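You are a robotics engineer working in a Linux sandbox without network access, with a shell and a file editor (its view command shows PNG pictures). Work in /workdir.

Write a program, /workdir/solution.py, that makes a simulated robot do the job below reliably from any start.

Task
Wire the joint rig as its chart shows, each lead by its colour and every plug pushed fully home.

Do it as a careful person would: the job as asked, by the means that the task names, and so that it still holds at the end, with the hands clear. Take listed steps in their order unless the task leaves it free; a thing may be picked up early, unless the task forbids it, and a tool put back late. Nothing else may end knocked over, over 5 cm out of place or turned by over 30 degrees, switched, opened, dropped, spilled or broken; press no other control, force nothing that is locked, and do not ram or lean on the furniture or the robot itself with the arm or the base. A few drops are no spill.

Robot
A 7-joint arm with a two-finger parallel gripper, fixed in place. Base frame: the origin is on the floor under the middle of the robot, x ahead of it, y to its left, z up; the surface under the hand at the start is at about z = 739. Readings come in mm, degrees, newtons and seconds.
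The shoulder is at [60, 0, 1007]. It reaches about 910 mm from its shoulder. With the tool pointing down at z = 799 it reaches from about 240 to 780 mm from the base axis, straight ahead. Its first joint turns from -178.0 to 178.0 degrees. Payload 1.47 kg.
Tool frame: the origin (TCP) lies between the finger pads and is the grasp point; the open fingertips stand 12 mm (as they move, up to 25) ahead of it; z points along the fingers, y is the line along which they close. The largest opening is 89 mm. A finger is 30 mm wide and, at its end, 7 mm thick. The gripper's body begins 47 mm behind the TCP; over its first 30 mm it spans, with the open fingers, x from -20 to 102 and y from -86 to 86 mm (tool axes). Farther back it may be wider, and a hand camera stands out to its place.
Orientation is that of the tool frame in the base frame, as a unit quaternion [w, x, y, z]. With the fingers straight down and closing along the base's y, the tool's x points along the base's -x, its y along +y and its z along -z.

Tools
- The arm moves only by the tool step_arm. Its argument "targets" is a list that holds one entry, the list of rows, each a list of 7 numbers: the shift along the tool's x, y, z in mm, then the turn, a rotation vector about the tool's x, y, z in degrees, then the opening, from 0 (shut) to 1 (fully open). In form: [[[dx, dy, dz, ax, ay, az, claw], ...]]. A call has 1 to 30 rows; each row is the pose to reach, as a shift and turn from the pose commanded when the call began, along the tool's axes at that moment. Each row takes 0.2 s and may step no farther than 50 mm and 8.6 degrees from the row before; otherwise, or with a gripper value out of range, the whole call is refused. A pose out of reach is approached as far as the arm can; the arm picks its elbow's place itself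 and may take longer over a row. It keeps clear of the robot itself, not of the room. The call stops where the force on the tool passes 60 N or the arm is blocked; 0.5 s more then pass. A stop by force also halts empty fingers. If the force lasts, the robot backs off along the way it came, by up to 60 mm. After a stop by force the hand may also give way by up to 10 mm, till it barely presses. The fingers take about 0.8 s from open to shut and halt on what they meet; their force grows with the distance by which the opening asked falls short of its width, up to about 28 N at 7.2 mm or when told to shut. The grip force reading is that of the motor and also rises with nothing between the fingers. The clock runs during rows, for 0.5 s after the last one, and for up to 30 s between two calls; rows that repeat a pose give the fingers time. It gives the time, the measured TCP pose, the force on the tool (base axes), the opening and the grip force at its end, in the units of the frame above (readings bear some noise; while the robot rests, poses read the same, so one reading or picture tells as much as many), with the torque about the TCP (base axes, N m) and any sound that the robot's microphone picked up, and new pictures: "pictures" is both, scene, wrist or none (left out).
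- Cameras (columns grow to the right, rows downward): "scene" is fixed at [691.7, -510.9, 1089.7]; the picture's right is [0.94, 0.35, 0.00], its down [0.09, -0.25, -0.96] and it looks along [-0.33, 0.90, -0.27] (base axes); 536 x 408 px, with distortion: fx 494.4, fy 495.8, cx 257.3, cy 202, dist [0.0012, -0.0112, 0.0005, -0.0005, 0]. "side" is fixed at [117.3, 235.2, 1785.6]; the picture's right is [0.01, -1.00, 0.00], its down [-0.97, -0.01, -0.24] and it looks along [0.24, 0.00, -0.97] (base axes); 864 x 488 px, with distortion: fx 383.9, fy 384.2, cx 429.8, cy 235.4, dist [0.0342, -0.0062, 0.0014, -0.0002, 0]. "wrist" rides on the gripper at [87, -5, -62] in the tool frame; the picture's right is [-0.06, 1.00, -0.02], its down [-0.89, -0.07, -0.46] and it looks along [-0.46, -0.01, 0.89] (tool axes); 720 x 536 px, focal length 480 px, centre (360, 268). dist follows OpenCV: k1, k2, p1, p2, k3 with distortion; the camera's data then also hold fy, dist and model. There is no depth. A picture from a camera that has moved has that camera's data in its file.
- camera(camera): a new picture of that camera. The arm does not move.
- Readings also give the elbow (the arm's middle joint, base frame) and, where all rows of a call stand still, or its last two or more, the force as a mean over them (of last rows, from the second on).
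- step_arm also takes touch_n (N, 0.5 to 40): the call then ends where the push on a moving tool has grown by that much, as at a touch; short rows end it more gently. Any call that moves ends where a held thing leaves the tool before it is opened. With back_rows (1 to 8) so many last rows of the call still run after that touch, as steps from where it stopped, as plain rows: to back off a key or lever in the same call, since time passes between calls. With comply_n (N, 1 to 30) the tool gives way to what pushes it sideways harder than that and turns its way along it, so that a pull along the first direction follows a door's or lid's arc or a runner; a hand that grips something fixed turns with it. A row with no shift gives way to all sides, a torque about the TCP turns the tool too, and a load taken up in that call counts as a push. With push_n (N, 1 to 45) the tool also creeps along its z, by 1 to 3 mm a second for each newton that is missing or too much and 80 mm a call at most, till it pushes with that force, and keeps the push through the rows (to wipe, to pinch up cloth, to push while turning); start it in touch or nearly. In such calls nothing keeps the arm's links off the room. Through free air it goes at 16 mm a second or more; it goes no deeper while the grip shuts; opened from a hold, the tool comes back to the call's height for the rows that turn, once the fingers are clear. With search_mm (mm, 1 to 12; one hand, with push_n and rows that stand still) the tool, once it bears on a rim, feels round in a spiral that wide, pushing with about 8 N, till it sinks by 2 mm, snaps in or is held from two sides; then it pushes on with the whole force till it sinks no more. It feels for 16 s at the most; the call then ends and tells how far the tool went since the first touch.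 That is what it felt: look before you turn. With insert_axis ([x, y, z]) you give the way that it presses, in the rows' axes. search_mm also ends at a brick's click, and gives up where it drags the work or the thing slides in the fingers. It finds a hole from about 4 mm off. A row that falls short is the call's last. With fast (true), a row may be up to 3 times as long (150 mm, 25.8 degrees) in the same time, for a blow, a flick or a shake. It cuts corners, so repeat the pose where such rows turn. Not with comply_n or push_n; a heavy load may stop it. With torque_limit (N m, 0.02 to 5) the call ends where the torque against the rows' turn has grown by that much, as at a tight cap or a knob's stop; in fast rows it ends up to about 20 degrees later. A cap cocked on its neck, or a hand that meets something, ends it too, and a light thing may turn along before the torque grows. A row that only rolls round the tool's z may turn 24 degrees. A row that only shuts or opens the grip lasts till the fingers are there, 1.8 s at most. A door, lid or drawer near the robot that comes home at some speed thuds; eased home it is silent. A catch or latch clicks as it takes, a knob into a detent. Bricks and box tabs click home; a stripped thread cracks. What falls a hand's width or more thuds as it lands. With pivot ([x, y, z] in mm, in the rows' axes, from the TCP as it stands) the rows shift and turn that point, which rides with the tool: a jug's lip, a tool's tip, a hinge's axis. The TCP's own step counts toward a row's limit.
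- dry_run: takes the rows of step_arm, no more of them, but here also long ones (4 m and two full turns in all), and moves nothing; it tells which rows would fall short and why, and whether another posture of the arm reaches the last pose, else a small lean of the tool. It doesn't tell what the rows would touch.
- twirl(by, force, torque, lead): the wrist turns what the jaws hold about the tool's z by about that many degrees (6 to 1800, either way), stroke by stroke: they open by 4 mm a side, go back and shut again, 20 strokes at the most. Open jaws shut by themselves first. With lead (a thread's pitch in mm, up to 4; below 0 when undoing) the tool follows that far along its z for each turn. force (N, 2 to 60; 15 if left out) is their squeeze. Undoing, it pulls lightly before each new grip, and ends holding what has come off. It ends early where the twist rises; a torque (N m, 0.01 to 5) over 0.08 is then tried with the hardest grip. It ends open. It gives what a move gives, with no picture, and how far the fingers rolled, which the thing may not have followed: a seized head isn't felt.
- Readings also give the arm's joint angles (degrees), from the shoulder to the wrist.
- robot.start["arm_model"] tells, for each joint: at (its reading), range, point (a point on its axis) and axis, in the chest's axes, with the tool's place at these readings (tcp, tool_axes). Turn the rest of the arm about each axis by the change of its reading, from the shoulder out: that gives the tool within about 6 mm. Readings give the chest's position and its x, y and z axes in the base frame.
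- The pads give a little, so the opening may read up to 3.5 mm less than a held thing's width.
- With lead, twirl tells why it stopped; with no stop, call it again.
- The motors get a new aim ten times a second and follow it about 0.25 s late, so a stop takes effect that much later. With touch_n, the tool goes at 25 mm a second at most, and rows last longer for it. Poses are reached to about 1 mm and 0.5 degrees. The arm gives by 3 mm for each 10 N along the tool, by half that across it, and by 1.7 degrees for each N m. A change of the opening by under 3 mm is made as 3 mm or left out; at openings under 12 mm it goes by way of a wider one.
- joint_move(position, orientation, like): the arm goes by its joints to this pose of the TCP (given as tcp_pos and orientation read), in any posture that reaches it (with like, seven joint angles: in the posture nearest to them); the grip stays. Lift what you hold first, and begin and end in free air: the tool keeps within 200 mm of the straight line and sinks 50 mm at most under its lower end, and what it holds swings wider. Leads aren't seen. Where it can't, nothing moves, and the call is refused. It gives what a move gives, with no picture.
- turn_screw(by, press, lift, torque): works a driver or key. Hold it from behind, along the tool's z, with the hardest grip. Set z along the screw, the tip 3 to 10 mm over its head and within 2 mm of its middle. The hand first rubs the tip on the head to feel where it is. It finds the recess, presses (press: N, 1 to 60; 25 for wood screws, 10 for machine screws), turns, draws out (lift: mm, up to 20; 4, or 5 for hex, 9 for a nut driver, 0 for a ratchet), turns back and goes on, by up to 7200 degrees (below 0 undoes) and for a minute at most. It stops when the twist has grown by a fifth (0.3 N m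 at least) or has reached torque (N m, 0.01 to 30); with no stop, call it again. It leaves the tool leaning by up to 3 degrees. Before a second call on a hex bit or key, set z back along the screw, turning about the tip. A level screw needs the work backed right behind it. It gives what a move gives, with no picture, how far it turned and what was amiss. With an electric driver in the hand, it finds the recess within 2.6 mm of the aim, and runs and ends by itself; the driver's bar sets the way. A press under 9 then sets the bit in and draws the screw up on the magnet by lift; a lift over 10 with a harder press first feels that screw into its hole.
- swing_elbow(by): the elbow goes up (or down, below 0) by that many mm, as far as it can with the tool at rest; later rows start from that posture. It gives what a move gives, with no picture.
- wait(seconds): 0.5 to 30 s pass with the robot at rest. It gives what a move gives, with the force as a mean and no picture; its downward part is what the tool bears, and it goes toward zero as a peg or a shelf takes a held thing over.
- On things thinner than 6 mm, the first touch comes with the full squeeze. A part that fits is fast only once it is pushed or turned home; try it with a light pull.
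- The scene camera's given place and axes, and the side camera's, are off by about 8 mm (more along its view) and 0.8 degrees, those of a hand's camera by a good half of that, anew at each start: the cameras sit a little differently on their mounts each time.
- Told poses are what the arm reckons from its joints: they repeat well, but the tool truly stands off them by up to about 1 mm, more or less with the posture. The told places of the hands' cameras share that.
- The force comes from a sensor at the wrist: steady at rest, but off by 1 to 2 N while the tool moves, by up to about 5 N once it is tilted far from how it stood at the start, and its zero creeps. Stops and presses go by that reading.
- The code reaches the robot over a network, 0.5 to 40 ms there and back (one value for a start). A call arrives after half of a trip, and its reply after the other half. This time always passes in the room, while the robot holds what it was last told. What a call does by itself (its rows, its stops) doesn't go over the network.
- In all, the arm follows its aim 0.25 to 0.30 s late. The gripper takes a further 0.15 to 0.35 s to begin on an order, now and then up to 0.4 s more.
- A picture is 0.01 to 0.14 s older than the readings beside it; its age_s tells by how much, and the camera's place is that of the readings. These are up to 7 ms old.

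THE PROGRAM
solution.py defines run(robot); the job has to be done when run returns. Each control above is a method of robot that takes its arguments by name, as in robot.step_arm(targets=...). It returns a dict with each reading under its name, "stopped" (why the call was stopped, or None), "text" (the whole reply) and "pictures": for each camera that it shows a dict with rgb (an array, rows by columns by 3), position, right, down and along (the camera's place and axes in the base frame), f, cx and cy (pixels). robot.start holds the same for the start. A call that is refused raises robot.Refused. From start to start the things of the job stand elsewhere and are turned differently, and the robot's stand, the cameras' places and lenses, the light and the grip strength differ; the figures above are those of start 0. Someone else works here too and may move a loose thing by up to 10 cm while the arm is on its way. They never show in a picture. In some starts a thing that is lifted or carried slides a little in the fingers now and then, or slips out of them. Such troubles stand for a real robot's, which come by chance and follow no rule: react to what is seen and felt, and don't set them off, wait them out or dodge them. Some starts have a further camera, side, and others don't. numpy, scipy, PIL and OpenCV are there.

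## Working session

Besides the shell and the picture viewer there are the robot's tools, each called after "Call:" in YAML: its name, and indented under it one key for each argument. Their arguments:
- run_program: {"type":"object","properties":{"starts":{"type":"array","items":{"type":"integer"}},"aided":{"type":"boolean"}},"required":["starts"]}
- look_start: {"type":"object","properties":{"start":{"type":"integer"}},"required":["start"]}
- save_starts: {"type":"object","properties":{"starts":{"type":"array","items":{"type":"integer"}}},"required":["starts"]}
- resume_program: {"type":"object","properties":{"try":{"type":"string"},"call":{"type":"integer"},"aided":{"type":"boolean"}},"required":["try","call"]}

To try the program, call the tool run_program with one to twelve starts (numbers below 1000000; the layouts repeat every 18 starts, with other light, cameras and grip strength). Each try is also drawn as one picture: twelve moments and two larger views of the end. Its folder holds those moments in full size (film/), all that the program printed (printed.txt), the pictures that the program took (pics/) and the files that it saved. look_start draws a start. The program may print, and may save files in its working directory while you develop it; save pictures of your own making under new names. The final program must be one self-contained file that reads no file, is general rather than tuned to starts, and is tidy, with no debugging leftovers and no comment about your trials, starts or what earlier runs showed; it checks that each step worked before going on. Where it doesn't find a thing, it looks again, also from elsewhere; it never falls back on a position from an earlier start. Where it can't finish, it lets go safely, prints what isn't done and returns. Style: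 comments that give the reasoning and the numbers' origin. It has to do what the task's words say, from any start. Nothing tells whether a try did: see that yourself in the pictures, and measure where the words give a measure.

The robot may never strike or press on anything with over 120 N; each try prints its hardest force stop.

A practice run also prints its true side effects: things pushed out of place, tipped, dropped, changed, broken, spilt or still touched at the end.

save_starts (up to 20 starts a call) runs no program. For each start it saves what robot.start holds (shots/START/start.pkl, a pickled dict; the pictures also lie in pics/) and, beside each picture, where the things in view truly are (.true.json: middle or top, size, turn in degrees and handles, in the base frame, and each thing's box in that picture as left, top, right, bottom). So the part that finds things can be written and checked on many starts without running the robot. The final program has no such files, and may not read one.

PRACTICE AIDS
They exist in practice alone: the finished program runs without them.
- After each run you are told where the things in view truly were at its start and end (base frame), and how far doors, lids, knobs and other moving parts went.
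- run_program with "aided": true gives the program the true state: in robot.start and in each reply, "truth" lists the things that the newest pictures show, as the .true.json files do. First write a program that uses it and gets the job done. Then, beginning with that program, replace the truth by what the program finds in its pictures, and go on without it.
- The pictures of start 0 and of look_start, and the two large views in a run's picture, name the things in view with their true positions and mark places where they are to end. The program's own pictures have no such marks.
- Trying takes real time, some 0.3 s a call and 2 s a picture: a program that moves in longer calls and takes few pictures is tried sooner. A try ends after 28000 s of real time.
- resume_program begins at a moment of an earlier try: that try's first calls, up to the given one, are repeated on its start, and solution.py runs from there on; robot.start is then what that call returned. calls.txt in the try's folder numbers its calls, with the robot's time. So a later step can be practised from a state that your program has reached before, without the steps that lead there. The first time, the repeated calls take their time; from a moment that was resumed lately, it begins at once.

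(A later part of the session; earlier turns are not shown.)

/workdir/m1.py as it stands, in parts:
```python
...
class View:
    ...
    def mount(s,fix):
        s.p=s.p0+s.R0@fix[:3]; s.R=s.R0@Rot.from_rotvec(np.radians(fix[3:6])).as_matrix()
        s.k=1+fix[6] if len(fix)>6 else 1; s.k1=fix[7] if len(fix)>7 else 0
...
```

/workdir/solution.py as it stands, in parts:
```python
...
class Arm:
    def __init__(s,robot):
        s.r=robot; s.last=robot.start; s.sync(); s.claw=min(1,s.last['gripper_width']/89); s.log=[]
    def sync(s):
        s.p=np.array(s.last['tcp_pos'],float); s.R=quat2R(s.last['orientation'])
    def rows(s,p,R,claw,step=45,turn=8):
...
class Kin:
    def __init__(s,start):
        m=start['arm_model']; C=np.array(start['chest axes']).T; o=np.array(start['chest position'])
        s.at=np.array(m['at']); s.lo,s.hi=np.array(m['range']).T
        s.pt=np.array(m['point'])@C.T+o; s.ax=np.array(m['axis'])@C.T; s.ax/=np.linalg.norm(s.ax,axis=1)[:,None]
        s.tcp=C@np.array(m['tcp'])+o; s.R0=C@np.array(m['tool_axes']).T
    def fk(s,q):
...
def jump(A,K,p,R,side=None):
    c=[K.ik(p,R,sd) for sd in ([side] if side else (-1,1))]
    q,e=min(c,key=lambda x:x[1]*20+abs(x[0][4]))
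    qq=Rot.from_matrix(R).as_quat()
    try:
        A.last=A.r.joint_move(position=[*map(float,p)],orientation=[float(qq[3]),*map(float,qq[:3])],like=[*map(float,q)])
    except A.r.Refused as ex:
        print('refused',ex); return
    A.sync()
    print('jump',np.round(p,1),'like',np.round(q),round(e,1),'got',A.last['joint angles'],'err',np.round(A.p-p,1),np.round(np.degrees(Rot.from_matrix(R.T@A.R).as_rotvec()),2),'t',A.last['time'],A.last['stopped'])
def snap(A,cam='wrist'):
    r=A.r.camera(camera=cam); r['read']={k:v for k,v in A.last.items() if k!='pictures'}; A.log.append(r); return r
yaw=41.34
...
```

View /workdir/v/a.png

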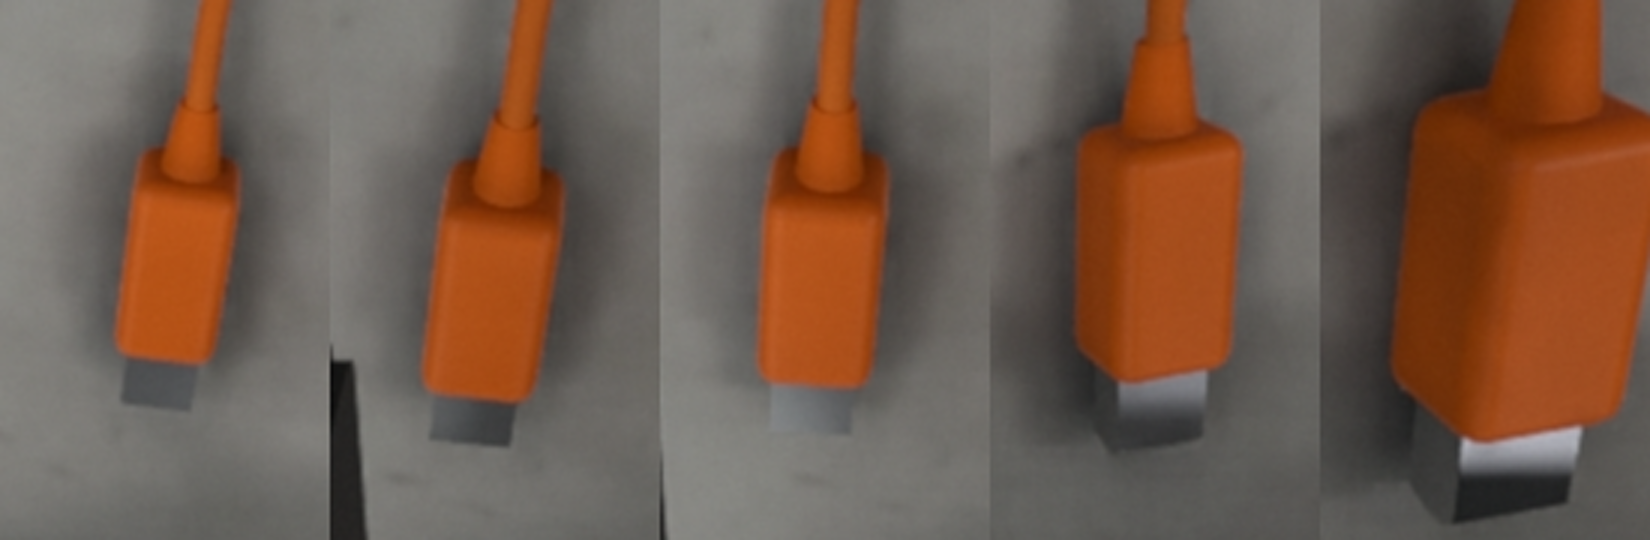

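```bash
mkdir -p /workdir/src && cd /workdir/src && cat > a_head.py <<'E'
"""Wire the joint rig as its chart shows."""
import itertools
from dataclasses import dataclass, replace

import cv2
import numpy as np
from scipy import ndimage
from scipy.optimize import least_squares
from scipy.spatial.transform import Rotation

X, Y, Z = np.eye(3)

# The hand, from the robot's description.
FULL_OPENING = 89.0
TIP = 24.5              # fingertips ahead of the TCP at openings under 30 mm
FINGER_HALF = 15.0      # half a finger's width
FINGER_THICK = 7.0
ROUGH_BENCH = 739.0     # good to 10 mm; it serves for the first look only

# The make of the rig, scaled off calibrated pictures.
SOCKETS = 12            # in one row, in the order of the dots on the chart
RING = 11.0             # middle radius of the 3 mm wide ring printed round each socket
SOCKET_HEIGHT = 40.0
MODULE_HEIGHT = 86.0
CRUISE = 200.0          # TCP height at which the hand clears the 140 mm knobs on the modules


class Trouble(Exception):
    """A step did not work out."""


def unit(v):
    return v / np.linalg.norm(v, axis=-1, keepdims=True)


def turn(axis, degrees):
    return Rotation.from_rotvec(np.radians(degrees) * axis).as_matrix()


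def turn_between(a, b):
    """The rotation vector from orientation a to b, in a's axes and in degrees."""
    return np.degrees(Rotation.from_matrix(a.T @ b).as_rotvec())


def wrap(degrees):
    return (degrees + 180) % 360 - 180


def ahead(heading):
    return np.array([np.cos(np.radians(heading)), np.sin(np.radians(heading)), 0.0])


def heading_of(v):
    return np.degrees(np.arctan2(v[1], v[0]))


def hand_axes(heading, tilt=0.0, roll=0.0):
    """Fingers down with the camera behind them, looking along the heading; tilt leans them forward."""
    return turn(Z, heading) @ turn(X, roll) @ turn(Y, 180 - tilt)


E
cat > b_arm.py <<'E'
class Arm:
    """Moves the arm. Poses are in a level work frame, at first the base frame.

    With the camera behind the fingers, the last joint works near the 10 degree gap in its range.
    So each posture lies on one `side` of the gap (-1 or 1), and is chosen here.
    """

    def __init__(self, robot):
        self.robot, self.reading = robot, robot.start
        self.origin, self.axes = np.zeros(3), np.eye(3)
        self.opening = min(FULL_OPENING, robot.start["gripper_width"])
        model, chest = robot.start["arm_model"], np.array(robot.start["chest axes"])
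        self.zero = np.array(model["at"])
        self.pivots = np.array(model["point"]) @ chest + robot.start["chest position"]
        self.hinges = unit(np.array(model["axis"]) @ chest)
        self.tool = (np.array(model["tcp"]) @ chest + robot.start["chest position"],
                     (np.array(model["tool_axes"]) @ chest).T)
        # Keep 10 degrees from every stop, the elbow up and neither straight nor folded,
        # and the wrist off its singular straight position.
        low, high = np.array(model["range"]).T
        self.limits = (np.maximum(low + 10, [-180, -60, -180, 28, -65, 10, -180]),
                       np.minimum(high - 10, [180, 90, 180, 155, 65, 180, 180]))
        self.p, self.R = self.measured()

    def set_frame(self, origin, axes):
        self.origin, self.axes = origin, axes
        self.p, self.R = self.measured()

    def to_work(self, p, R):
        return (p - self.origin) @ self.axes, self.axes.T @ R

    def measured(self):
        return self.to_work(np.array(self.reading["tcp_pos"]),
                            Rotation.from_quat(np.roll(self.reading["orientation"], -1)).as_matrix())

    @property
    def joints(self):
        return np.array(self.reading["joint angles"])

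    @property
    def side(self):
        return 1 if self.joints[6] > 0 else -1

    @property
    def width(self):
        return self.reading["gripper_width"]

    @property
    def shoulder(self):
        return (self.pivots[0] - self.origin) @ self.axes

    def forward(self, q):
        """The tool's pose at these joint angles, and its Jacobian per degree."""
        R, shift, pivots, hinges = self.axes.T, -self.origin @ self.axes, [], []
        turns = Rotation.from_rotvec(self.hinges * np.radians(q - self.zero)[:, None]).as_matrix()
        for step, pivot, hinge in zip(turns, self.pivots, self.hinges):
            pivots.append(R @ pivot + shift)
            hinges.append(R @ hinge)
            shift, R = shift + R @ (pivot - step @ pivot), R @ step
        p = R @ self.tool[0] + shift
        return p, R @ self.tool[1], np.radians(np.c_[np.cross(hinges, p - np.array(pivots)), hinges].T)

    def solve(self, p, R, seed, pull):
        """Joint angles for a pose, drawn weakly toward the seed, or None if it is out of reach."""
        def miss(q):
            at, axes, _ = self.forward(q)
            return np.r_[at - p, 300 * Rotation.from_matrix(axes @ R.T).as_rotvec(), pull * (q - seed)]

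        def slope(q):
            return np.r_[self.forward(q)[2] * np.repeat([1, 300], 3)[:, None], np.diag(pull)]

        first = np.clip(seed, self.limits[0] + 1, self.limits[1] - 1)
        fit = least_squares(miss, first, slope, bounds=self.limits, ftol=1e-3, max_nfev=40)
        return fit.x if np.linalg.norm(fit.fun[:6]) < 1 else None

    def posture(self, p, R, side=None):
        """The elbow-up posture for a pose on that side; with no side, the present one comes first."""
        if side is None:
            q = self.posture(p, R, self.side)
            return q if q is not None else self.posture(p, R, -self.side)
        bearing = heading_of(self.axes @ (p - self.shoulder))
        wrist = wrap(bearing - heading_of(-self.axes @ R[:, 0])) + 180 * side
        if abs(wrist) > 225:    # swinging the elbow out makes up 60 degrees at the very most
            return None
        # The shoulder is singular upright, so start it leaning the way that the elbow must swing.
        lean = 40 * side if abs(wrist) > 165 else 0
        seed = np.array([bearing + lean, 20, -lean, 110, 0, 50, wrist])
        return self.solve(p, R, seed, np.array([0, 0, 0.003, 0, 0.01, 0, 0]))

    def fly(self, p, R, q, splits=3):
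        """Go to a pose in free air by the joints, in hops that each stay near the straight line."""
        if q is None:
            raise Trouble("a pose is out of reach")
        shares = np.linspace(0, 1, 9)[:, None]
        path = self.joints + shares * (q - self.joints)
        stray = np.array([self.forward(step)[0] for step in path]) - self.p - shares * (p - self.p)
        if splits and (stray[:, 2].min() < -15 or np.abs(stray).max() > 45):
            via, axes = (self.p + p) / 2, self.forward(path[4])[1]
            between = self.solve(via, axes, path[4], np.full(7, 0.003))
            if between is not None:
                self.fly(via, axes, between, splits - 1)
                return self.fly(p, R, q, splits - 1)
        try:
            self.reading = self.robot.joint_move(
                position=(self.axes @ p + self.origin).tolist(), like=q.tolist(),
                orientation=np.roll(Rotation.from_matrix(self.axes @ R).as_quat(), 1).tolist())
        except self.robot.Refused as refusal:
            raise Trouble(f"a move was refused: {refusal}") from refusal
        self.p, self.R = self.measured()
        if self.reading["stopped"]:
            raise Trouble(self.reading["stopped"])

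    def send(self, rows, **options):
        rows = [[*map(float, row), self.opening / FULL_OPENING] for row in rows]
        self.reading = self.robot.step_arm(targets=[rows], **options)

    def line(self, p, R=None, speed=150.0, **options):
        """Go straight to a pose at that speed (mm/s); tells whether the tool got there."""
        R = self.R if R is None else R
        change = np.r_[(p - self.p) @ self.R, turn_between(self.R, R)]
        # A row lasts 0.2 s and may turn 8.6 degrees; a call holds 30 rows.
        count = int(max(np.linalg.norm(change[:3]) / (0.2 * speed), np.linalg.norm(change[3:]) / 6)) + 1
        if count > 29:
            halfway = self.R @ turn(change[3:], 0.5)
            return self.line((self.p + p) / 2, halfway, speed, **options) and self.line(p, R, speed, **options)
        self.send([change * min(1, k / count) for k in range(1, count + 2)], **options)
        at, axes = self.measured()
        there = (not self.reading["stopped"] and np.linalg.norm(at - p) < 2.5
                 and np.linalg.norm(turn_between(axes, R)) < 1.5)
        self.p, self.R = (np.array(p, float), R) if there else (at, axes)
        return there

    def jaws(self, opening):
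        self.opening = float(opening)
        self.send([np.zeros(6)])

    def picture(self):
        """A wrist picture. A picture is up to 0.14 s old, so the arm rests for a row first."""
        self.send([np.zeros(6)], pictures="wrist")
        return self.reading["pictures"]["wrist"]


E
cat > c_view.py <<'E'
class View:
    """A wrist picture together with where the camera stood, in the work frame."""

    def __init__(self, picture):
        self.rgb, self.f = picture["rgb"], picture["f"]
        self.centre = np.array([picture["cx"], picture["cy"]])
        self.grey = cv2.cvtColor(self.rgb, cv2.COLOR_RGB2GRAY).astype(np.float32)
        axes = np.column_stack([picture["right"], picture["down"], picture["along"]])
        self.told = np.array(picture["position"], float), Rotation.from_matrix(axes).as_matrix()
        self.p, self.R = self.told

    def place(self, mount, origin, axes):
        """Apply the camera's mounting error (shift in mm, turn in degrees) and a work frame."""
        p, R = self.told
        self.p, self.R = (p + R @ mount[:3] - origin) @ axes, axes.T @ R @ turn(mount[3:], 1)

    def pixels(self, points):
        local = (points - self.p) @ self.R
        return self.centre + self.f * local[..., :2] / np.maximum(local[..., 2:], 1)

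    def rays(self, pixels):
        flat = (np.asarray(pixels) - self.centre) / self.f
        return unit(np.concatenate([flat, np.ones_like(flat[..., :1])], -1) @ self.R.T)

    def meet(self, pixels, point, normal):
        """Where the pixels' rays meet a plane."""
        rays = self.rays(pixels)
        return self.p + rays * (((point - self.p) @ normal) / (rays @ normal))[..., None]

    def sample(self, image, points, outside=0):
        """The image's values at a two-dimensional array of points in space."""
        pixels = np.clip(self.pixels(points), -9, 9999).astype(np.float32)
        return cv2.remap(image, pixels, None, cv2.INTER_LINEAR, borderValue=outside)


def ring_outlines(view):
    """Light or dark blobs with a hole and an elliptic outline: (ray, distance if a ring, sign)."""
    level = np.log(cv2.GaussianBlur(view.grey, (0, 0), 0.7) + 10)
    level -= cv2.GaussianBlur(level, (0, 0), 6)
    found = []
    for sign, contrast in itertools.product((1, -1), (0.1, 0.04, 0.2)):
        outlines, tree = cv2.findContours((sign * level > contrast).astype(np.uint8),
                                          cv2.RETR_CCOMP, cv2.CHAIN_APPROX_NONE)
        for k, outline in enumerate(outlines):
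            if tree[0, k, 2] < 0 or not 40 < len(outline) < 400:
                continue
            # Seen along its own ray, a circle's long axis is its true diameter.
            rays = view.rays(outline[:, 0])
            ray = unit(rays.mean(0))
            across = np.linalg.svd(ray[None])[2][1:]
            flat = (view.f * (rays @ across.T) / (rays @ ray)[:, None]).astype(np.float32)
            middle, size, angle = cv2.fitEllipse(flat)
            radii = np.linalg.norm((flat - middle) @ turn(Z, angle)[:2, :2] / size, axis=1)
            if radii.std() * min(size) < 0.55 and all(ray @ other[0] < 0.9999 for other in found):
                found.append((ray, view.f * 2 * (RING + 1.5) / max(size), sign))
    return found


def measure_ring(view, centre, normal, sign):
    """Centre a ring by its two edges on 48 spokes: (pixel, distance by its size), or None."""
    angles, radii = np.linspace(0, 2 * np.pi, 48, endpoint=False), np.arange(7.2, 15.5, 0.1)
    terms = np.c_[np.ones(48), np.cos(angles), np.sin(angles)]
    plane = np.array([np.cross(normal, Z), Z])
    for _ in range(4):
        spokes = sign * view.sample(view.grey, centre + (terms[:, 1:] @ plane)[:, None] * radii[:, None])
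        slope = ndimage.gaussian_filter1d(spokes, 4, axis=1, order=1, mode="nearest")
        inner, outer = radii[slope.argmax(1)], radii[slope.argmin(1)]
        middle, weight = (inner + outer) / 2, np.ones(48)
        for _ in range(5):
            fit = np.linalg.lstsq(terms * weight[:, None], middle * weight, rcond=None)[0]
            miss = np.abs(middle - terms @ fit)
            weight = 1 / (1 + (miss / 0.4) ** 2)
        centre = view.p + (centre + fit[1:] @ plane - view.p) * RING / np.clip(fit[0], 9, 13)
    if np.mean((miss < 0.45) & (np.abs(outer - inner - 3.2) < 1.6)) > 0.8 and abs(fit[0] - RING) < 0.2:
        return view.pixels(centre), np.linalg.norm(centre - view.p)
    return None


class Rig:
    """The row of sockets and the wrist camera's mounting error, fitted to all rings seen so far.

    Its frame has x along the row, y into the modules' faces and z up from the bench.
    """

    def __init__(self):
        self.mount, self.origin, self.axes = np.zeros(6), np.zeros(3), np.eye(3)
        self.marks = []         # each socket's x
        self.sightings = []     # (view, index into marks, pixel, distance)

    @property
    def sockets(self):
        return np.array([[x, 0, SOCKET_HEIGHT] for x in sorted(self.marks)])

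    def place(self, view):
        view.place(self.mount, self.origin, self.axes)

    def first_row(self, view):
        """Take up the frame of the longest level row of at least three rings in the picture."""
        outlines, best = ring_outlines(view), 2
        for (a, far_a, _), (b, far_b, _) in itertools.combinations(outlines, 2):
            drop = (a[2] * far_a + b[2] * far_b) / 2
            if abs(view.p[2] + drop - ROUGH_BENCH - SOCKET_HEIGHT) > 50:
                continue
            point = view.p + a * drop / a[2]
            normal = np.cross(Z, unit(a / a[2] - b / b[2]))
            normal *= np.sign(normal @ a)
            row = [view.p + ray * drop / ray[2] for ray, _, _ in outlines]
            count = sum(abs((at - point) @ normal) < 4 and measure_ring(view, at, normal, sign) is not None
                        for at, (_, _, sign) in zip(row, outlines))
            if count > best:
                best, self.origin = count, point - SOCKET_HEIGHT * Z
                self.axes = np.column_stack([np.cross(normal, Z), normal, Z])
        return best > 2

    def add(self, view):
        if not self.marks and not self.first_row(view):
            return
        self.place(view)
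        for ray, distance, sign in ring_outlines(view):
            at = view.p - ray * view.p[1] / ray[1]
            if abs(at[2] - SOCKET_HEIGHT) > 25 or abs(np.linalg.norm(at - view.p) / distance - 1) > 0.2:
                continue
            ring = measure_ring(view, at, Y, sign)
            if ring:
                # Sockets are over 50 mm apart, so a ring within 25 mm of a mark is that socket.
                if all(abs(x - at[0]) > 25 for x in self.marks):
                    self.marks.append(at[0])
                self.sightings.append((view, np.argmin(np.abs(np.array(self.marks) - at[0])), *ring))
        if self.sightings:
            self.adjust()

    def adjust(self):
        """Bundle adjustment. The mount is held to the stated error of about 5 mm and 0.5 degrees."""
        views = {sighting[0] for sighting in self.sightings}

        def unpack(x):
            return x[:6], self.origin + self.axes @ [0, x[6], x[7]], self.axes @ turn(Z, x[8]), list(x[9:])

        def miss(x):
            *frame, marks = unpack(x)
            for view in views:
                view.place(*frame)
            misses = [x[:3] / 5, x[3:6] / 0.5]
            for view, index, pixel, distance in self.sightings:
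                at = np.array([marks[index], 0, SOCKET_HEIGHT])
                misses.append(np.r_[(view.pixels(at) - pixel) / 0.5,
                                    (np.linalg.norm(at - view.p) / distance - 1) / 0.02])
            return np.concatenate(misses)

        fit = least_squares(miss, np.r_[self.mount, 0, 0, 0, self.marks], loss="soft_l1", f_scale=2, ftol=1e-5)
        self.scatter = np.sqrt(np.mean(miss(fit.x) ** 2))
        self.mount, self.origin, self.axes, self.marks = unpack(fit.x)


E
cat > z_job1.py <<'E'
class Job:
    def __init__(self, robot):
        self.arm, self.rig = Arm(robot), Rig()

    def look(self):
        view = View(self.arm.picture())
        self.rig.place(view)
        return view

    def go(self, p, R, side=None):
        """Go to a pose at cruising height; one that is out of reach is drawn toward mid reach."""
        arm = self.arm
        if arm.p[2] < CRUISE - 5:
            arm.line(np.r_[arm.p[:2], CRUISE])
        out = (p - arm.shoulder) * [1, 1, 0]
        inward = unit(out) * np.sign(450 - np.linalg.norm(out))
        for shift in range(0, 250, 25):
            q = arm.posture(p + shift * inward, R, side)
            if q is not None:
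                return arm.fly(p + shift * inward, R, q)
        raise Trouble("a pose is out of reach")

    def sight_rings(self, p, R):
        try:
            self.go(p, R)
        except Trouble as trouble:
            print(trouble)
            return
        self.rig.add(self.look())
        self.arm.set_frame(self.rig.origin, self.rig.axes)
        rig = self.rig
        if rig.marks: print('rig', len(rig.marks), len(rig.sightings), np.round(rig.mount, 2), np.round(rig.origin, 1), round(heading_of(rig.axes[:, 1]), 2), round(rig.scatter, 2), self.arm.joints, self.arm.reading['time'])

    def find_rig(self):
        arm, rig = self.arm, self.rig
        first = heading_of(arm.p - arm.shoulder)
        for reach, swing in itertools.product((430, 500), (0, 25, -25, 50, -50, 80, -80)):
            if rig.marks:
                break
            p = np.r_[(arm.shoulder + reach * ahead(first + swing))[:2], ROUGH_BENCH + CRUISE + 20]
            self.sight_rings(p, hand_axes(first + swing + 15 * arm.side, 15))
        else:
            raise Trouble("the rig was not found")
        for attempt in range(12):
            if len(rig.marks) >= SOCKETS:
                break
            looked = [sighting[0].p[0] for sighting in rig.sightings]
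            left = min(looked) - min(rig.marks) > max(rig.marks) - max(looked)
            x = min(rig.marks) - 30 if left else max(rig.marks) + 30
            self.sight_rings(np.array([x, -150 + 5 * attempt, CRUISE]), hand_axes(90, 20))
        if len(rig.marks) != SOCKETS:
            raise Trouble(f"{len(rig.marks)} sockets were found, not {SOCKETS}")
        stations = [(0.15, 0, 30), (0.15, -35, 0), (0.3, 30, 0), (0.5, -40, 20), (0.5, 40, 20), (0.7, -30, 0), (0.85, 35, 0), (0.85, 0, 30)]
        for share, swing, tilt in stations[::-arm.side]:
            target = rig.sockets[0] + share * (rig.sockets[-1] - rig.sockets[0])
            back = 40 + 4 * tilt
            self.sight_rings(np.r_[(target - back * ahead(90 + swing))[:2], CRUISE], hand_axes(90 + swing, tilt))


def run(robot):
    job = Job(robot)
    job.find_rig()
    rig, arm = job.rig, job.arm
    S = rig.sockets
    print('marks', np.round(S[:, 0] - S[0, 0], 1), 'shoulder', np.round(arm.shoulder - S[0]), 'bench err', rig.origin[2] - np.median([t['foot_top_z'][0] for t in robot.start['truth'] if 'plug' in t['name']]))
    note(robot, 'rig', (rig.mount, rig.origin, rig.axes, rig.marks))
    mid = S.mean(0)[0]; mid = (S[0, 0] + S[-1, 0]) / 2
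    job.go(np.array([mid, -120, 380]), hand_axes(90, 35)); job.look(); note(robot, 'chart')
    for x in np.linspace(S[0, 0], S[-1, 0], 4)[::-arm.side]:
        p = np.array([x, -100, 330])
        job.go(p, hand_axes(90, 0)); job.look(); note(robot, 'survey')
    for name in ('black plug', 'green plug'):
        t = [t for t in robot.start['truth'] if t['name'] == name][0]
        c = (np.array(t['centre']) - rig.origin) @ rig.axes
        h = (t['yaw'] + 90 - heading_of(rig.axes[:, 0])) % 180
        for d in ([-70, 0], [70, 0]):
            p = c + turn(Z, h - 90) @ np.r_[d, 0] + 50 * ahead(h); p[2] = CRUISE
            job.go(p, hand_axes(h, 0)); job.look(); note(robot, 'near')
        p = c - 15 * ahead(h); p[2] = CRUISE
        job.go(p, hand_axes(h, 5)); arm.opening = 26; p[2] = 85
        arm.line(p); job.look(); note(robot, 'hover')
E
cat > ../dev.py <<'E'


# ---- development harness ----
import pickle as _pickle, time as _time, traceback as _tb
class _Spy:
    def __init__(s, robot):
        s._r = robot; s.start = robot.start; s.Refused = robot.Refused; s.log = [('start', {}, s._slim(robot.start))]; s.n = 0; s.cpu = 0; s.truth = robot.start.get('truth')
    def _slim(s, r):
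        r = dict(r)
        r['pictures'] = {c: {k: (cv2.imencode('.png', v)[1].tobytes() if k == 'rgb' else v) for k, v in p.items()} for c, p in r.get('pictures', {}).items() if c == 'wrist'}
        return r
    def __getattr__(s, name):
        def call(**kw):
            s.n += 1
            try:
                r = getattr(s._r, name)(**kw)
            except s._r.Refused as e:
                s.log.append((name, kw, {'refused': str(e)})); print('REFUSED', s.n, name, e, kw if name != 'step_arm' else ''); raise
            s.log.append((name, kw, s._slim(r)))
            if r.get('truth'): s.truth = r['truth']
            if r.get('heard') and 'snap' not in str(r['heard']): print('   heard', r['heard'], 'call', s.n)
            return r
        return call
def note(robot, tag, data=None):
    SPY.log.append(('note', tag, data))
_run = run
def run(robot):
    global SPY
    SPY = _Spy(robot); t0 = _time.time(); c0 = _time.process_time()
    try:
        _run(SPY)
    except Exception:
        print('CRASH', _tb.format_exc())
    finally:
        _pickle.dump(SPY.log, open('log.pkl', 'wb'))
        print('real %.0f s, cpu %.0f s, calls %d' % (_time.time() - t0, _time.process_time() - c0, SPY.n))
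E
cd .. && cat src/a_head.py src/b_arm.py src/c_view.py src/z_job1.py dev.py > solution.py && python3 - <<'E'
import pickle,time
from solution import *
L=pickle.load(open('runs/005_start2/log.pkl','rb'))
rig=Rig()
for r in L:
    if 'wrist' in r['pictures']:
        t=time.time(); v=View(r['pictures']['wrist']); rig.add(v)
        if rig.marks: print(len(rig.marks), len(rig.sightings), np.round(rig.mount, 2), np.round(rig.origin, 1), round(heading_of(rig.axes[:, 1]), 2), round(rig.scatter, 2),round(time.time()-t,2))
class Rb: start=pickle.load(open('shots/2/start.pkl','rb'))
arm=Arm(Rb); arm.set_frame(rig.origin,rig.axes); S=rig.sockets
t=time.time()
for k in range(12):
    print(k,[None if q is None else np.round(q).astype(int) for q in (arm.posture(S[k]+[0,-25,18],hand_axes(90,5),sd) for sd in (-1,1))])
print(time.time()-t)
E
```

```text
5 5 [ 0.   -0.    0.    0.01  0.01  0.  ] [468.4 388.5 724.5] 41.56 0.09 0.22
5 5 [ 0.   -0.    0.    0.01  0.01  0.  ] [468.4 388.5 724.5] 41.56 0.09 0.02
5 5 [ 0.   -0.    0.    0.01  0.01  0.  ] [468.4 388.5 724.5] 41.56 0.09 0.02
5 8 [ 3.82 -0.87 -5.19 -0.51  0.4   0.5 ] [470.4 390.3 732.8] 41.19 0.41 0.04
6 13 [ 1.02 -0.5  -5.71 -0.71  0.49  0.4 ] [471.4 391.2 734. ] 41.47 0.37 0.05
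6 17 [ 0.43  0.75 -6.53 -0.64  0.57  0.47] [471.1 390.8 735.3] 41.33 0.39 0.05
7 23 [ 0.35 -0.29 -5.92 -0.71  0.61  0.51] [471.1 390.9 734.2] 41.28 0.43 0.05
9 27 [ 0.32  0.09 -5.88 -0.71  0.61  0.49] [471.2 390.9 734.7] 41.32 0.45 0.05
11 31 [ 0.25 -0.02 -5.86 -0.71  0.62  0.52] [471.1 390.9 734.5] 41.26 0.46 0.06
11 35 [ 0.25  0.06 -5.83 -0.71  0.62  0.52] [471.1 390.9 734.6] 41.28 0.45 0.06
11 41 [ 0.18 -0.04 -5.82 -0.71  0.63  0.52] [471.1 390.9 734.5] 41.27 0.43 0.06
11 47 [ 0.12  0.16 -5.93 -0.71  0.64  0.51] [471.1 390.9 734.7] 41.28 0.43 0.08
11 50 [ 0.18  0.22 -5.97 -0.71  0.63  0.5 ] [471.1 390.9 734.8] 41.29 0.43 0.06
11 55 [ 0.5   0.84 -6.43 -0.65  0.59  0.49] [471.1 390.9 735.2] 41.3 0.51 0.09
11 63 [ 0.78  0.79 -6.38 -0.64  0.54  0.49] [471.1 390.9 735.2] 41.31 0.51 0.11
0 [array([  85,   64,   -3,   48,    0,   65, -137]), None]
1 [array([  74,   38,   -4,   95,    0,   43, -150]), None]
2 [array([  70,   34,   -3,  102,    0,   40, -154]), None]
3 [array([  65,   30,   -3,  107,    0,   38, -159]), array([115,  56, -66, 103,  60,  58, 165])]
4 [array([  54,   28,    3,  112,   -5,   36, -161]), array([106,  44, -55, 109,  48,  48, 165])]
5 [array([  35,   26,   14,  115,  -11,   35, -165]), array([ 87,  33, -41, 114,  33,  39, 165])]
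6 [array([  18,   27,   26,  116,  -20,   36, -165]), array([ 72,  29, -31, 116,  24,  36, 165])]
7 [array([  -6,   33,   42,  114,  -33,   40, -165]), array([ 46,  26, -13, 115,  11,  35, 165])]
8 [array([ -18,   41,   52,  110,  -43,   45, -165]), array([ 32,  27,  -4, 113,   5,  35, 163])]
9 [array([ -34,   59,   68,  102,  -63,   61, -165]), array([ 17,  31,   3, 107,   0,  38, 158])]
10 [None, array([ 12,  34,   4, 101,   0,  41, 153])]Traceback (most recent call last):
  File "<stdin>", line 13, in <module>
  File "<stdin>", line 13, in <genexpr>
IndexError: index 11 is out of bounds for axis 0 with size 11
```

```bash
cd /workdir && python3 - <<'E'
import pickle,time
from solution import *
L=pickle.load(open('runs/005_start2/log.pkl','rb'))
rig=Rig(); V=[]
for r in L:
    if 'wrist' in r['pictures']:
        v=View(r['pictures']['wrist']); rig.add(v); V.append(v)
print(rig.sockets[:,0])
for i in (1,2,12):
    v=V[i]; rig.place(v)
    for ray,d,sg in ring_outlines(v):
        at = v.p - ray * v.p[1] / ray[1]
        print(i,np.round(at),sg,round(np.linalg.norm(at - v.p)/d,2),measure_ring(v,at,Y,sg))
E
```

```text
[-458.92078405 -278.78184254 -226.90816866 -174.86845682 -122.84193873
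  -42.82994554   11.21982991   92.1226974   146.23274353  227.43319403
  281.62167615]
1 [-460.    0.   40.] 1 0.72 None
1 [-361.    0.   40.] 1 0.74 None
1 [-471.    0.   68.] -1 0.42 None
1 [-367.    0.   68.] -1 0.39 None
1 [-356.    0.   68.] -1 0.38 None
2 [-210.    0.  113.] 1 0.93 None
2 [-289.    0.   68.] 1 0.32 None
2 [-223.    0.   68.] 1 0.45 None
2 [-461.    0.   40.] 1 0.74 None
2 [-279.    0.   40.] 1 0.33 (array([261.34396633, 320.82702403]), np.float64(222.54579298858076))
2 [-227.    0.   40.] 1 0.25 (array([141.17591295, 317.25811155]), np.float64(234.81647653238673))
2 [-361.    0.   40.] 1 0.74 None
2 [-472.   -0.   68.] -1 0.42 None
2 [-368.    0.   68.] -1 0.39 None
2 [-356.    0.   68.] -1 0.39 None
12 [-203.    0.   96.] 1 0.42 None
12 [-191.    0.   68.] 1 0.4 None
12 [-461.   -0.   40.] 1 0.71 None
12 [-361.   -0.   40.] 1 0.71 None
12 [-279.    0.   41.] 1 1.01 (array([197.68984541, 343.4212775 ]), np.float64(317.2236892265433))
12 [-227.    0.   41.] 1 1.02 (array([109.74735045, 341.06660723]), np.float64(333.96637870712124))
12 [-175.    0.   40.] 1 0.95 None
12 [-471.    0.  127.] 1 2.81 None
12 [-471.    0.   68.] -1 0.41 None
12 [-367.    0.   68.] -1 0.4 None
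12 [-355.    0.   68.] -1 0.39 None
```

```bash
cd /workdir && python3 - <<'E'
s=open('src/c_view.py').read()
s=s.replace("""            if radii.std() * min(size) < 0.55 and all(ray @ other[0] < 0.9999 for other in found):
                found.append((ray, view.f * 2 * (RING + 1.5) / max(size), sign))
""","""            distance = view.f * 2 * (RING + 1.5) / max(size)
            known = any(ray @ r > 0.9999 and abs(distance / d - 1) < 0.15 and sign == s for r, d, s in found)
            if radii.std() * min(size) < 0.55 and not known:
                found.append((ray, distance, sign))
""")
open('src/c_view.py','w').write(s)
E
cat src/a_head.py src/b_arm.py src/c_view.py src/z_job1.py dev.py > solution.py
```

```text
(no output)
```

Call:
run_program:
  starts: [0,1,3,5]
  aided: true

```text
start 0: the program ran to its end; ended at 116 s after 73 calls; force stops 0; side effects: none; picture: runs/010_start0/film.png
truly, at the start (base frame, mm): black lead middle [42.0, 467.0, 742.0]; black plug middle [146.0, 523.0, 747.0], turned -100.0 degrees; black plug middle [164.0, 413.0, 747.0], turned -125.0 degrees; yellow lead middle [326.0, 365.0, 742.0]; yellow plug middle [334.0, 489.0, 747.0], turned -13.0 degrees; yellow plug middle [397.0, 471.0, 747.0], turned -22.0 degrees; blue lead middle [356.0, 308.0, 744.0]; blue plug middle [409.0, 422.0, 747.0], turned -47.0 degrees; blue plug middle [473.0, 367.0, 747.0], turned -45.0 degrees; orange lead middle [478.0, -36.0, 742.0]; orange plug middle [438.0, 102.0, 747.0], turned 8.0 degrees; orange plug middle [505.0, 61.0, 747.0], turned 28.0 degrees; green lead middle [428.0, 110.0, 743.0]; green plug middle [358.0, 226.0, 747.0], turned -11.0 degrees; green plug middle [507.0, 209.0, 747.0], turned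 -4.0 degrees
truly, at the end (base frame, mm): black lead middle [42.0, 467.0, 742.0]; black plug middle [146.0, 523.0, 747.0], turned -100.0 degrees; black plug middle [164.0, 413.0, 747.0], turned -125.0 degrees; yellow lead middle [326.0, 365.0, 742.0]; yellow plug middle [334.0, 489.0, 747.0], turned -13.0 degrees; yellow plug middle [397.0, 471.0, 747.0], turned -22.0 degrees; blue lead middle [356.0, 308.0, 744.0]; blue plug middle [409.0, 422.0, 747.0], turned -47.0 degrees; blue plug middle [473.0, 367.0, 747.0], turned -45.0 degrees; orange lead middle [478.0, -36.0, 742.0]; orange plug middle [438.0, 102.0, 747.0], turned 8.0 degrees; orange plug middle [505.0, 61.0, 747.0], turned 28.0 degrees; green lead middle [428.0, 110.0, 743.0]; green plug middle [358.0, 226.0, 747.0], turned -11.0 degrees; green plug middle [507.0, 209.0, 747.0], turned -4.0 degrees
rig 3 3 [ 0. -0.  0.  0.  0.  0.] [717.6 116.6 738.5] 38.85 0.02 [  -1.2  -16.7    9.1  139.9   -2.5   42.4 -162. ] 3.9
rig 3 6 [-3.89 -1.07 -0.73  0.11  0.07  0.23] [714.7 114.3 737.9] 38.49 0.27 [-32.9  10.7  30.2 115.8  12.3  40.5 128.8] 11.2
rig 6 12 [-3.43 -1.48 -1.1   0.06 -0.03  0.51] [714.1 113.9 738.8] 38.18 0.25 [ 17.   -9.8   0.  139.   12.9  32.9 148.7] 13.8
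rig 9 19 [-3.41 -1.26 -1.23  0.06 -0.05  0.54] [714.  113.7 739.1] 38.1 0.25 [ -7.5 -22.4  50.4 143.1  28.   34.  164.7] 16.4
rig 11 25 [-2.89 -1.43 -0.79  0.14 -0.05  0.47] [714.3 114.  738.2] 38.23 0.5 [  49.1   -2.9   17.8  130.9  -15.4   35.2 -139.7] 23.9
rig 12 30 [-3.17 -1.75 -0.84  0.05 -0.01  0.48] [714.3 114.  738.5] 38.25 0.51 [ 104.8   13.3  -26.5  112.4  -11.    41.  -131.1] 26.6
rig 12 36 [-2.68 -3.53  1.09  0.08 -0.06  0.48] [714.5 114.1 735.7] 38.25 0.51 [  89.4    0.6  -10.2  129.2  -37.4   32.4 -110. ] 28.7
rig 12 40 [-0.61 -2.99  0.14  0.2  -0.21  0.45] [714.  113.8 736.4] 38.29 0.63 [  69.5   37.3    0.2   69.7   -0.3   72.9 -113.4] 31.5
rig 12 45 [-2.58 -2.45 -1.4   0.12 -0.04  0.45] [713.7 113.5 738.1] 38.32 0.7 [   5.6   44.6   71.9   90.4  -43.3   77.1 -165.5] 36.1
rig 12 51 [-2.65 -2.62 -1.37  0.03 -0.02  0.44] [713.9 113.7 738.4] 38.33 0.69 [  75.     2.8  -16.3  122.6  -22.9   46.8 -105. ] 41.0
rig 12 57 [-2.81 -2.3  -1.11  0.08 -0.01  0.45] [714.1 113.8 738. ] 38.33 0.82 [ 52.2  -2.4 -21.4 129.1  20.9  41.4 117.9] 47.0
rig 12 62 [-2.51 -2.72 -0.85  0.09 -0.09  0.46] [713.9 113.7 737.6] 38.32 0.93 [ 89.6  60.8 -91.9  95.1  60.9  89.2 165.8] 52.3
rig 12 66 [-2.66 -2.73 -0.88  0.1  -0.06  0.46] [713.8 113.6 737.6] 38.32 0.92 [ 15.4  26.1   0.3  86.9  -0.3  67.1 122.3] 58.9
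rig 12 72 [-2.82 -2.66 -0.97  0.1  -0.03  0.46] [713.9 113.6 737.6] 38.32 0.9 [ 28.7 -11.7 -18.9 144.   27.1  22.7 128.1] 61.6
marks [  0.   99.9 182.  234.  286.1 338.1 418.7 472.9 554.  607.9 689.  742.9] shoulder [ 423. -583.  229.] bench err -1.3876009104743616
real 70 s, cpu 2 s, calls 73

start 1: the program ran to its end; ended at 19 s after 19 calls; force stops 0; side effects: none; picture: runs/010_start1/film.png
truly, at the start (base frame, mm): black lead middle [60.0, 601.0, 748.0]; black plug middle [174.0, 660.0, 753.0], turned -75.0 degrees; black plug middle [181.0, 582.0, 753.0], turned -80.0 degrees; yellow lead middle [223.0, 425.0, 750.0]; yellow plug middle [270.0, 544.0, 753.0], turned -40.0 degrees; yellow plug middle [335.0, 492.0, 753.0], turned -41.0 degrees; blue lead middle [270.0, 366.0, 752.0]; blue plug middle [366.0, 435.0, 754.0], turned -88.0 degrees; blue plug middle [402.0, 370.0, 753.0], turned -71.0 degrees; orange lead middle [474.0, -4.0, 748.0]; orange plug middle [569.0, 92.0, 753.0], turned -63.0 degrees; orange plug middle [605.0, -12.0, 753.0], turned -72.0 degrees; green lead middle [474.0, 198.0, 748.0]; green plug middle [489.0, 334.0, 753.0], turned -22.0 degrees; green plug middle [574.0, 276.0, 753.0], turned -28.0 degrees
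truly, at the end (base frame, mm): black lead middle [60.0, 601.0, 748.0]; black plug middle [174.0, 660.0, 753.0], turned -75.0 degrees; black plug middle [181.0, 582.0, 753.0], turned -80.0 degrees; yellow lead middle [223.0, 425.0, 750.0]; yellow plug middle [270.0, 544.0, 753.0], turned -40.0 degrees; yellow plug middle [335.0, 492.0, 753.0], turned -41.0 degrees; blue lead middle [270.0, 366.0, 752.0]; blue plug middle [366.0, 435.0, 754.0], turned -88.0 degrees; blue plug middle [402.0, 370.0, 753.0], turned -71.0 degrees; orange lead middle [474.0, -4.0, 748.0]; orange plug middle [569.0, 92.0, 753.0], turned -63.0 degrees; orange plug middle [605.0, -12.0, 753.0], turned -72.0 degrees; green lead middle [474.0, 198.0, 748.0]; green plug middle [489.0, 334.0, 753.0], turned -22.0 degrees; green plug middle [574.0, 276.0, 753.0], turned -28.0 degrees
: [332.1783363954537, 412.45610696334523, 948.4539461003853], 'like': [131.6256643308198, 45.90825795892723, -96.4578840235985, 114.5662359300053, 55.06717283998567, 77.38055609637556, 164.99995187511897], 'orientation': [-0.0012672533444817982, -0.2798412222003034, 0.9575632172074444, 0.06899253204318487]}
a move was refused: it found no way there; nothing moved
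REFUSED 16 joint_move it found no way there; nothing moved {'position': [334.12919181808826, 414.01948891283087, 948.4539461003853], 'like': [131.08140675806283, 45.84036835608854, -96.04672606334209, 114.16471174734941, 55.138577834524284, 77.27020798365807, 164.9999994151835], 'orientation': [-0.0005720235143842405, -0.2798549135419745, 0.9575052574508968, 0.06974655625480783]}
a move was refused: it found no way there; nothing moved
REFUSED 17 joint_move it found no way there; nothing moved {'position': [336.08004724072276, 415.58287086231644, 948.4539461003853], 'like': [130.53120825344942, 45.79342950924244, -95.63920018194385, 113.7556642265482, 55.21804604926245, 77.17622913385074, 164.99889045414034], 'orientation': [0.00011764898335943913, -0.27985751077722987, 0.957453194912524, 0.07044955196514599]}
a move was refused: it found no way there; nothing moved
REFUSED 18 joint_move it found no way there; nothing moved {'position': [338.0309026633573, 417.14625281180207, 948.4539461003853], 'like': [129.9770892740645, 45.75992475747072, -95.23305011351458, 113.34012207628535, 55.29982965031119, 77.09252424643829, 164.99990486705022], 'orientation': [0.0008035422508714786, -0.27984947732113435, 0.9574068515097126, 0.07110376252490543]}
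a move was refused: it found no way there; nothing moved
REFUSED 19 joint_move it found no way there; nothing moved {'position': [339.9817580859918, 418.7096347612877, 948.4539461003853], 'like': [129.41853722549706, 45.74704766485956, -94.83199399795681, 112.91762129969594, 55.3901551818759, 77.02443431518759, 164.99968540585726], 'orientation': [0.0014868243100516721, -0.2798308614471831, 0.9573661305116704, 0.07171171790097997]}
a move was refused: it found no way there; nothing moved
CRASH Traceback (most recent call last):
  File "solution.py", line 471, in run
    _run(SPY)
    ~~~~^^^^^
  File "solution.py", line 421, in run
    job.find_rig()
    ~~~~~~~~~~~~^^
  File "solution.py", line 411, in find_rig
    raise Trouble(f"{len(rig.marks)} sockets were found, not {SOCKETS}")
<run_path>.Trouble: 8 sockets were found, not 12

real 12 s, cpu 1 s, calls 19

start 3: the program ran to its end; ended at 65 s after 33 calls; force stops 0; side effects: none; picture: runs/010_start3/film.png
truly, at the start (base frame, mm): black lead middle [88.0, 591.0, 740.0]; black plug middle [59.0, 685.0, 744.0], turned -29.0 degrees; black plug middle [131.0, 727.0, 744.0], turned -4.0 degrees; yellow lead middle [191.0, 502.0, 740.0]; yellow plug middle [239.0, 622.0, 744.0], turned -40.0 degrees; yellow plug middle [283.0, 581.0, 744.0], turned -27.0 degrees; blue lead middle [283.0, 369.0, 742.0]; blue plug middle [314.0, 462.0, 744.0], turned -15.0 degrees; blue plug middle [395.0, 441.0, 744.0], turned -14.0 degrees; orange lead middle [336.0, 167.0, 736.0]; orange plug middle [404.0, 296.0, 744.0], turned -38.0 degrees; orange plug middle [430.0, 208.0, 745.0], turned -24.0 degrees; green lead middle [303.0, 271.0, 740.0]; green plug middle [265.0, 381.0, 745.0], turned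 10.0 degrees; green plug middle [403.0, 385.0, 744.0], turned -31.0 degrees
truly, at the end (base frame, mm): black lead middle [88.0, 591.0, 740.0]; black plug middle [59.0, 685.0, 744.0], turned -29.0 degrees; black plug middle [131.0, 727.0, 744.0], turned -4.0 degrees; yellow lead middle [191.0, 502.0, 740.0]; yellow plug middle [239.0, 622.0, 744.0], turned -40.0 degrees; yellow plug middle [283.0, 581.0, 744.0], turned -27.0 degrees; blue lead middle [283.0, 369.0, 742.0]; blue plug middle [314.0, 462.0, 744.0], turned -15.0 degrees; blue plug middle [395.0, 441.0, 744.0], turned -14.0 degrees; orange lead middle [336.0, 167.0, 736.0]; orange plug middle [404.0, 296.0, 744.0], turned -38.0 degrees; orange plug middle [430.0, 208.0, 745.0], turned -24.0 degrees; green lead middle [303.0, 271.0, 740.0]; green plug middle [265.0, 381.0, 745.0], turned 10.0 degrees; green plug middle [403.0, 385.0, 744.0], turned -31.0 degrees
8  0.21 -0.1 ] [688.4 288.  736. ] 47.37 0.36 [  44.8   27.4    0.2   85.1   -0.2   67.4 -152.1] 50.4
rig 12 63 [ 0.66 -5.91 -5.94  0.08  0.2  -0.09] [688.3 287.9 736.1] 47.35 0.37 [ 31.9  33.5  -1.6  75.8   1.1  70.7 128. ] 57.5
rig 12 68 [ 0.66 -5.9  -5.93  0.09  0.2  -0.09] [688.3 287.9 736.1] 47.35 0.36 [ 37.3  -5.9  -8.7 139.8  26.2  19.3 138.2] 60.4
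marks [  0.  100.  182.  234.  286.  338.  418.  472.  553.  606.9 687.9 741.8] shoulder [ 474. -637.  231.] bench err 0.0693174152085021
REFUSED 33 joint_move it found no way there; nothing moved {'position': [334.8856469998178, 450.35082795287536, 1116.0693174152086], 'like': [164.9999332324268, 37.37470519174497, -119.65049428166056, 119.42529385981689, 41.71934352648912, 48.642557112811176, 163.27089169706406], 'orientation': [0.2753984404329136, -0.38295844122363315, 0.8734522622559638, 0.12074633270879488]}
CRASH Traceback (most recent call last):
  File "solution.py", line 165, in fly
    self.reading = self.robot.joint_move(
                   ~~~~~~~~~~~~~~~~~~~~~^
        position=(self.axes @ p + self.origin).tolist(), like=q.tolist(),
        ^^^^^^^^^^^^^^^^^^^^^^^^^^^^^^^^^^^^^^^^^^^^^^^^^^^^^^^^^^^^^^^^^
        orientation=np.roll(Rotation.from_matrix(self.axes @ R).as_quat(), 1).tolist())
        ^^^^^^^^^^^^^^^^^^^^^^^^^^^^^^^^^^^^^^^^^^^^^^^^^^^^^^^^^^^^^^^^^^^^^^^^^^^^^^^
  File "solution.py", line 456, in call
    r = getattr(s._r, name)(**kw)
           ~~~~~~~~~~~~^^
Refused: it found no way there; nothing moved

The above exception was the direct cause of the following exception:

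Traceback (most recent call last):
  File "solution.py", line 471, in run
    _run(SPY)
    ~~~~^^^^^
  File "solution.py", line 427, in run
    job.go(np.array([mid, -120, 380]), hand_axes(90, 35)); job.look(); note(robot, 'chart')
    ~~~~~~^^^^^^^^^^^^^^^^^^^^^^^^^^^^^^^^^^^^^^^^^^^^^^^
  File "solution.py", line 379, in go
    return arm.fly(p + shift * inward, R, q)
           ~~~~~~~^^^^^^^^^^^^^^^^^^^^^^^^^^
  File "solution.py", line 163, in fly
    return self.fly(p, R, q, splits - 1)
           ~~~~~~~~^^^^^^^^^^^^^^^^^^^^^
  File "solution.py", line 169, in fly
    raise Trouble(f"a move was refused: {refusal}") from refusal
<run_path>.Trouble: a move was refused: it found no way there; nothing moved

real 39 s, cpu 2 s, calls 33

start 5: the program ran to its end; ended at 46 s after 35 calls; force stops 0; side effects: none; picture: runs/010_start5/film.png
truly, at the start (base frame, mm): black lead middle [193.0, 494.0, 738.0]; black plug middle [163.0, 622.0, 741.0], turned -7.0 degrees; black plug middle [269.0, 600.0, 741.0], turned -15.0 degrees; yellow lead middle [267.0, 417.0, 738.0]; yellow plug middle [331.0, 543.0, 741.0], turned -25.0 degrees; yellow plug middle [363.0, 467.0, 741.0], turned -26.0 degrees; blue lead middle [286.0, 444.0, 736.0]; blue plug middle [387.0, 523.0, 741.0], turned -71.0 degrees; blue plug middle [414.0, 443.0, 741.0], turned -71.0 degrees; orange lead middle [463.0, 140.0, 736.0]; orange plug middle [435.0, 290.0, 741.0], turned -7.0 degrees; orange plug middle [606.0, 183.0, 741.0], turned -57.0 degrees; green lead middle [560.0, 238.0, 736.0]; green plug middle [626.0, 341.0, 741.0], turned -51.0 degrees; green plug middle [650.0, 316.0, 741.0], turned -20.0 degrees
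truly, at the end (base frame, mm): black lead middle [193.0, 494.0, 738.0]; black plug middle [163.0, 622.0, 741.0], turned -7.0 degrees; black plug middle [269.0, 600.0, 741.0], turned -15.0 degrees; yellow lead middle [267.0, 417.0, 738.0]; yellow plug middle [331.0, 543.0, 741.0], turned -25.0 degrees; yellow plug middle [363.0, 467.0, 741.0], turned -26.0 degrees; blue lead middle [286.0, 444.0, 736.0]; blue plug middle [387.0, 523.0, 741.0], turned -71.0 degrees; blue plug middle [414.0, 443.0, 741.0], turned -71.0 degrees; orange lead middle [463.0, 140.0, 736.0]; orange plug middle [435.0, 290.0, 741.0], turned -7.0 degrees; orange plug middle [606.0, 183.0, 741.0], turned -57.0 degrees; green lead middle [560.0, 238.0, 736.0]; green plug middle [626.0, 341.0, 741.0], turned -51.0 degrees; green plug middle [650.0, 316.0, 741.0], turned -20.0 degrees
rig 2 2 [ 0.    0.   -0.    0.    0.02  0.03] [254.4 710.5 731.1] 47.54 0.04 [  51.7  -16.7    9.4  139.9   -1.9   42.4 -162.8] 2.4
rig 7 8 [ 0.26 -0.12 -0.98 -0.15  0.32 -0.25] [251.7 707.5 733.5] 47.97 0.2 [ -54.    46.4   90.8  120.6  -55.8   50.7 -165.4] 9.4
rig 10 12 [ 0.65  0.17 -1.98 -0.32  0.3  -0.16] [252.3 708.3 735.2] 47.83 0.19 [ 104.8   18.   -23.2  107.2   -6.8   40.2 -139.7] 17.5
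rig 10 15 [-1.45 -7.16 -1.16 -0.47  0.24 -0.15] [249.6 705.3 730.5] 47.8 0.47 [-10.   24.2  21.4  97.9   5.6  43.8 137.3] 25.3
rig 10 17 [-1.01 -6.87 -1.67 -0.4   0.25 -0.16] [249.5 705.1 730.5] 47.8 0.53 [ 104.8   30.9  -17.6   87.6   -6.    48.1 -133.5] 33.0
rig 10 19 [-0.63 -6.98 -2.42 -0.31  0.26 -0.17] [248.8 704.4 730.4] 47.81 0.54 [ 104.2   31.9  -17.4   86.3   -5.7   48.4 -134. ] 34.7
rig 10 21 [-0.56 -6.74 -2.44 -0.31  0.26 -0.17] [248.9 704.6 730.5] 47.81 0.54 [ 103.8   32.5  -17.2   85.2   -5.5   48.7 -134.3] 36.4
rig 10 23 [-0.26 -6.76 -3.26 -0.23  0.26 -0.18] [248.3 703.9 730.6] 47.81 0.54 [ 103.1   33.3  -17.    83.9   -5.3   49.1 -134.8] 38.1
rig 10 25 [-0.21 -6.46 -3.29 -0.23  0.27 -0.18] [248.4 704.  730.8] 47.81 0.53 [ 102.7   33.9  -16.9   82.9   -5.1   49.5 -135.2] 39.7
rig 10 27 [-0.33 -6.12 -2.54 -0.29  0.28 -0.17] [249.1 704.8 730.9] 47.81 0.53 [ 102.1   34.8  -16.7   81.6   -4.8   49.9 -135.6] 41.4
rig 10 29 [-0.33 -5.96 -2.45 -0.3   0.28 -0.17] [249.3 704.9 731. ] 47.8 0.52 [ 101.4   35.7  -16.5   80.    -4.5   50.4 -136.1] 43.1
rig 10 31 [-0.18 -6.   -3.05 -0.25  0.27 -0.17] [248.8 704.4 731.1] 47.8 0.51 [ 100.8   36.6  -16.2   78.5   -4.3   50.9 -136.6] 44.8
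rig 10 33 [-0.27 -5.65 -2.35 -0.3   0.27 -0.17] [249.5 705.2 731.2] 47.8 0.51 [ 100.3   37.3  -16.1   77.4   -4.1   51.3 -136.9] 46.4
CRASH Traceback (most recent call last):
  File "solution.py", line 471, in run
    _run(SPY)
    ~~~~^^^^^
  File "solution.py", line 421, in run
    job.find_rig()
    ~~~~~~~~~~~~^^
  File "solution.py", line 411, in find_rig
    raise Trouble(f"{len(rig.marks)} sockets were found, not {SOCKETS}")
<run_path>.Trouble: 10 sockets were found, not 12

real 31 s, cpu 2 s, calls 35
```

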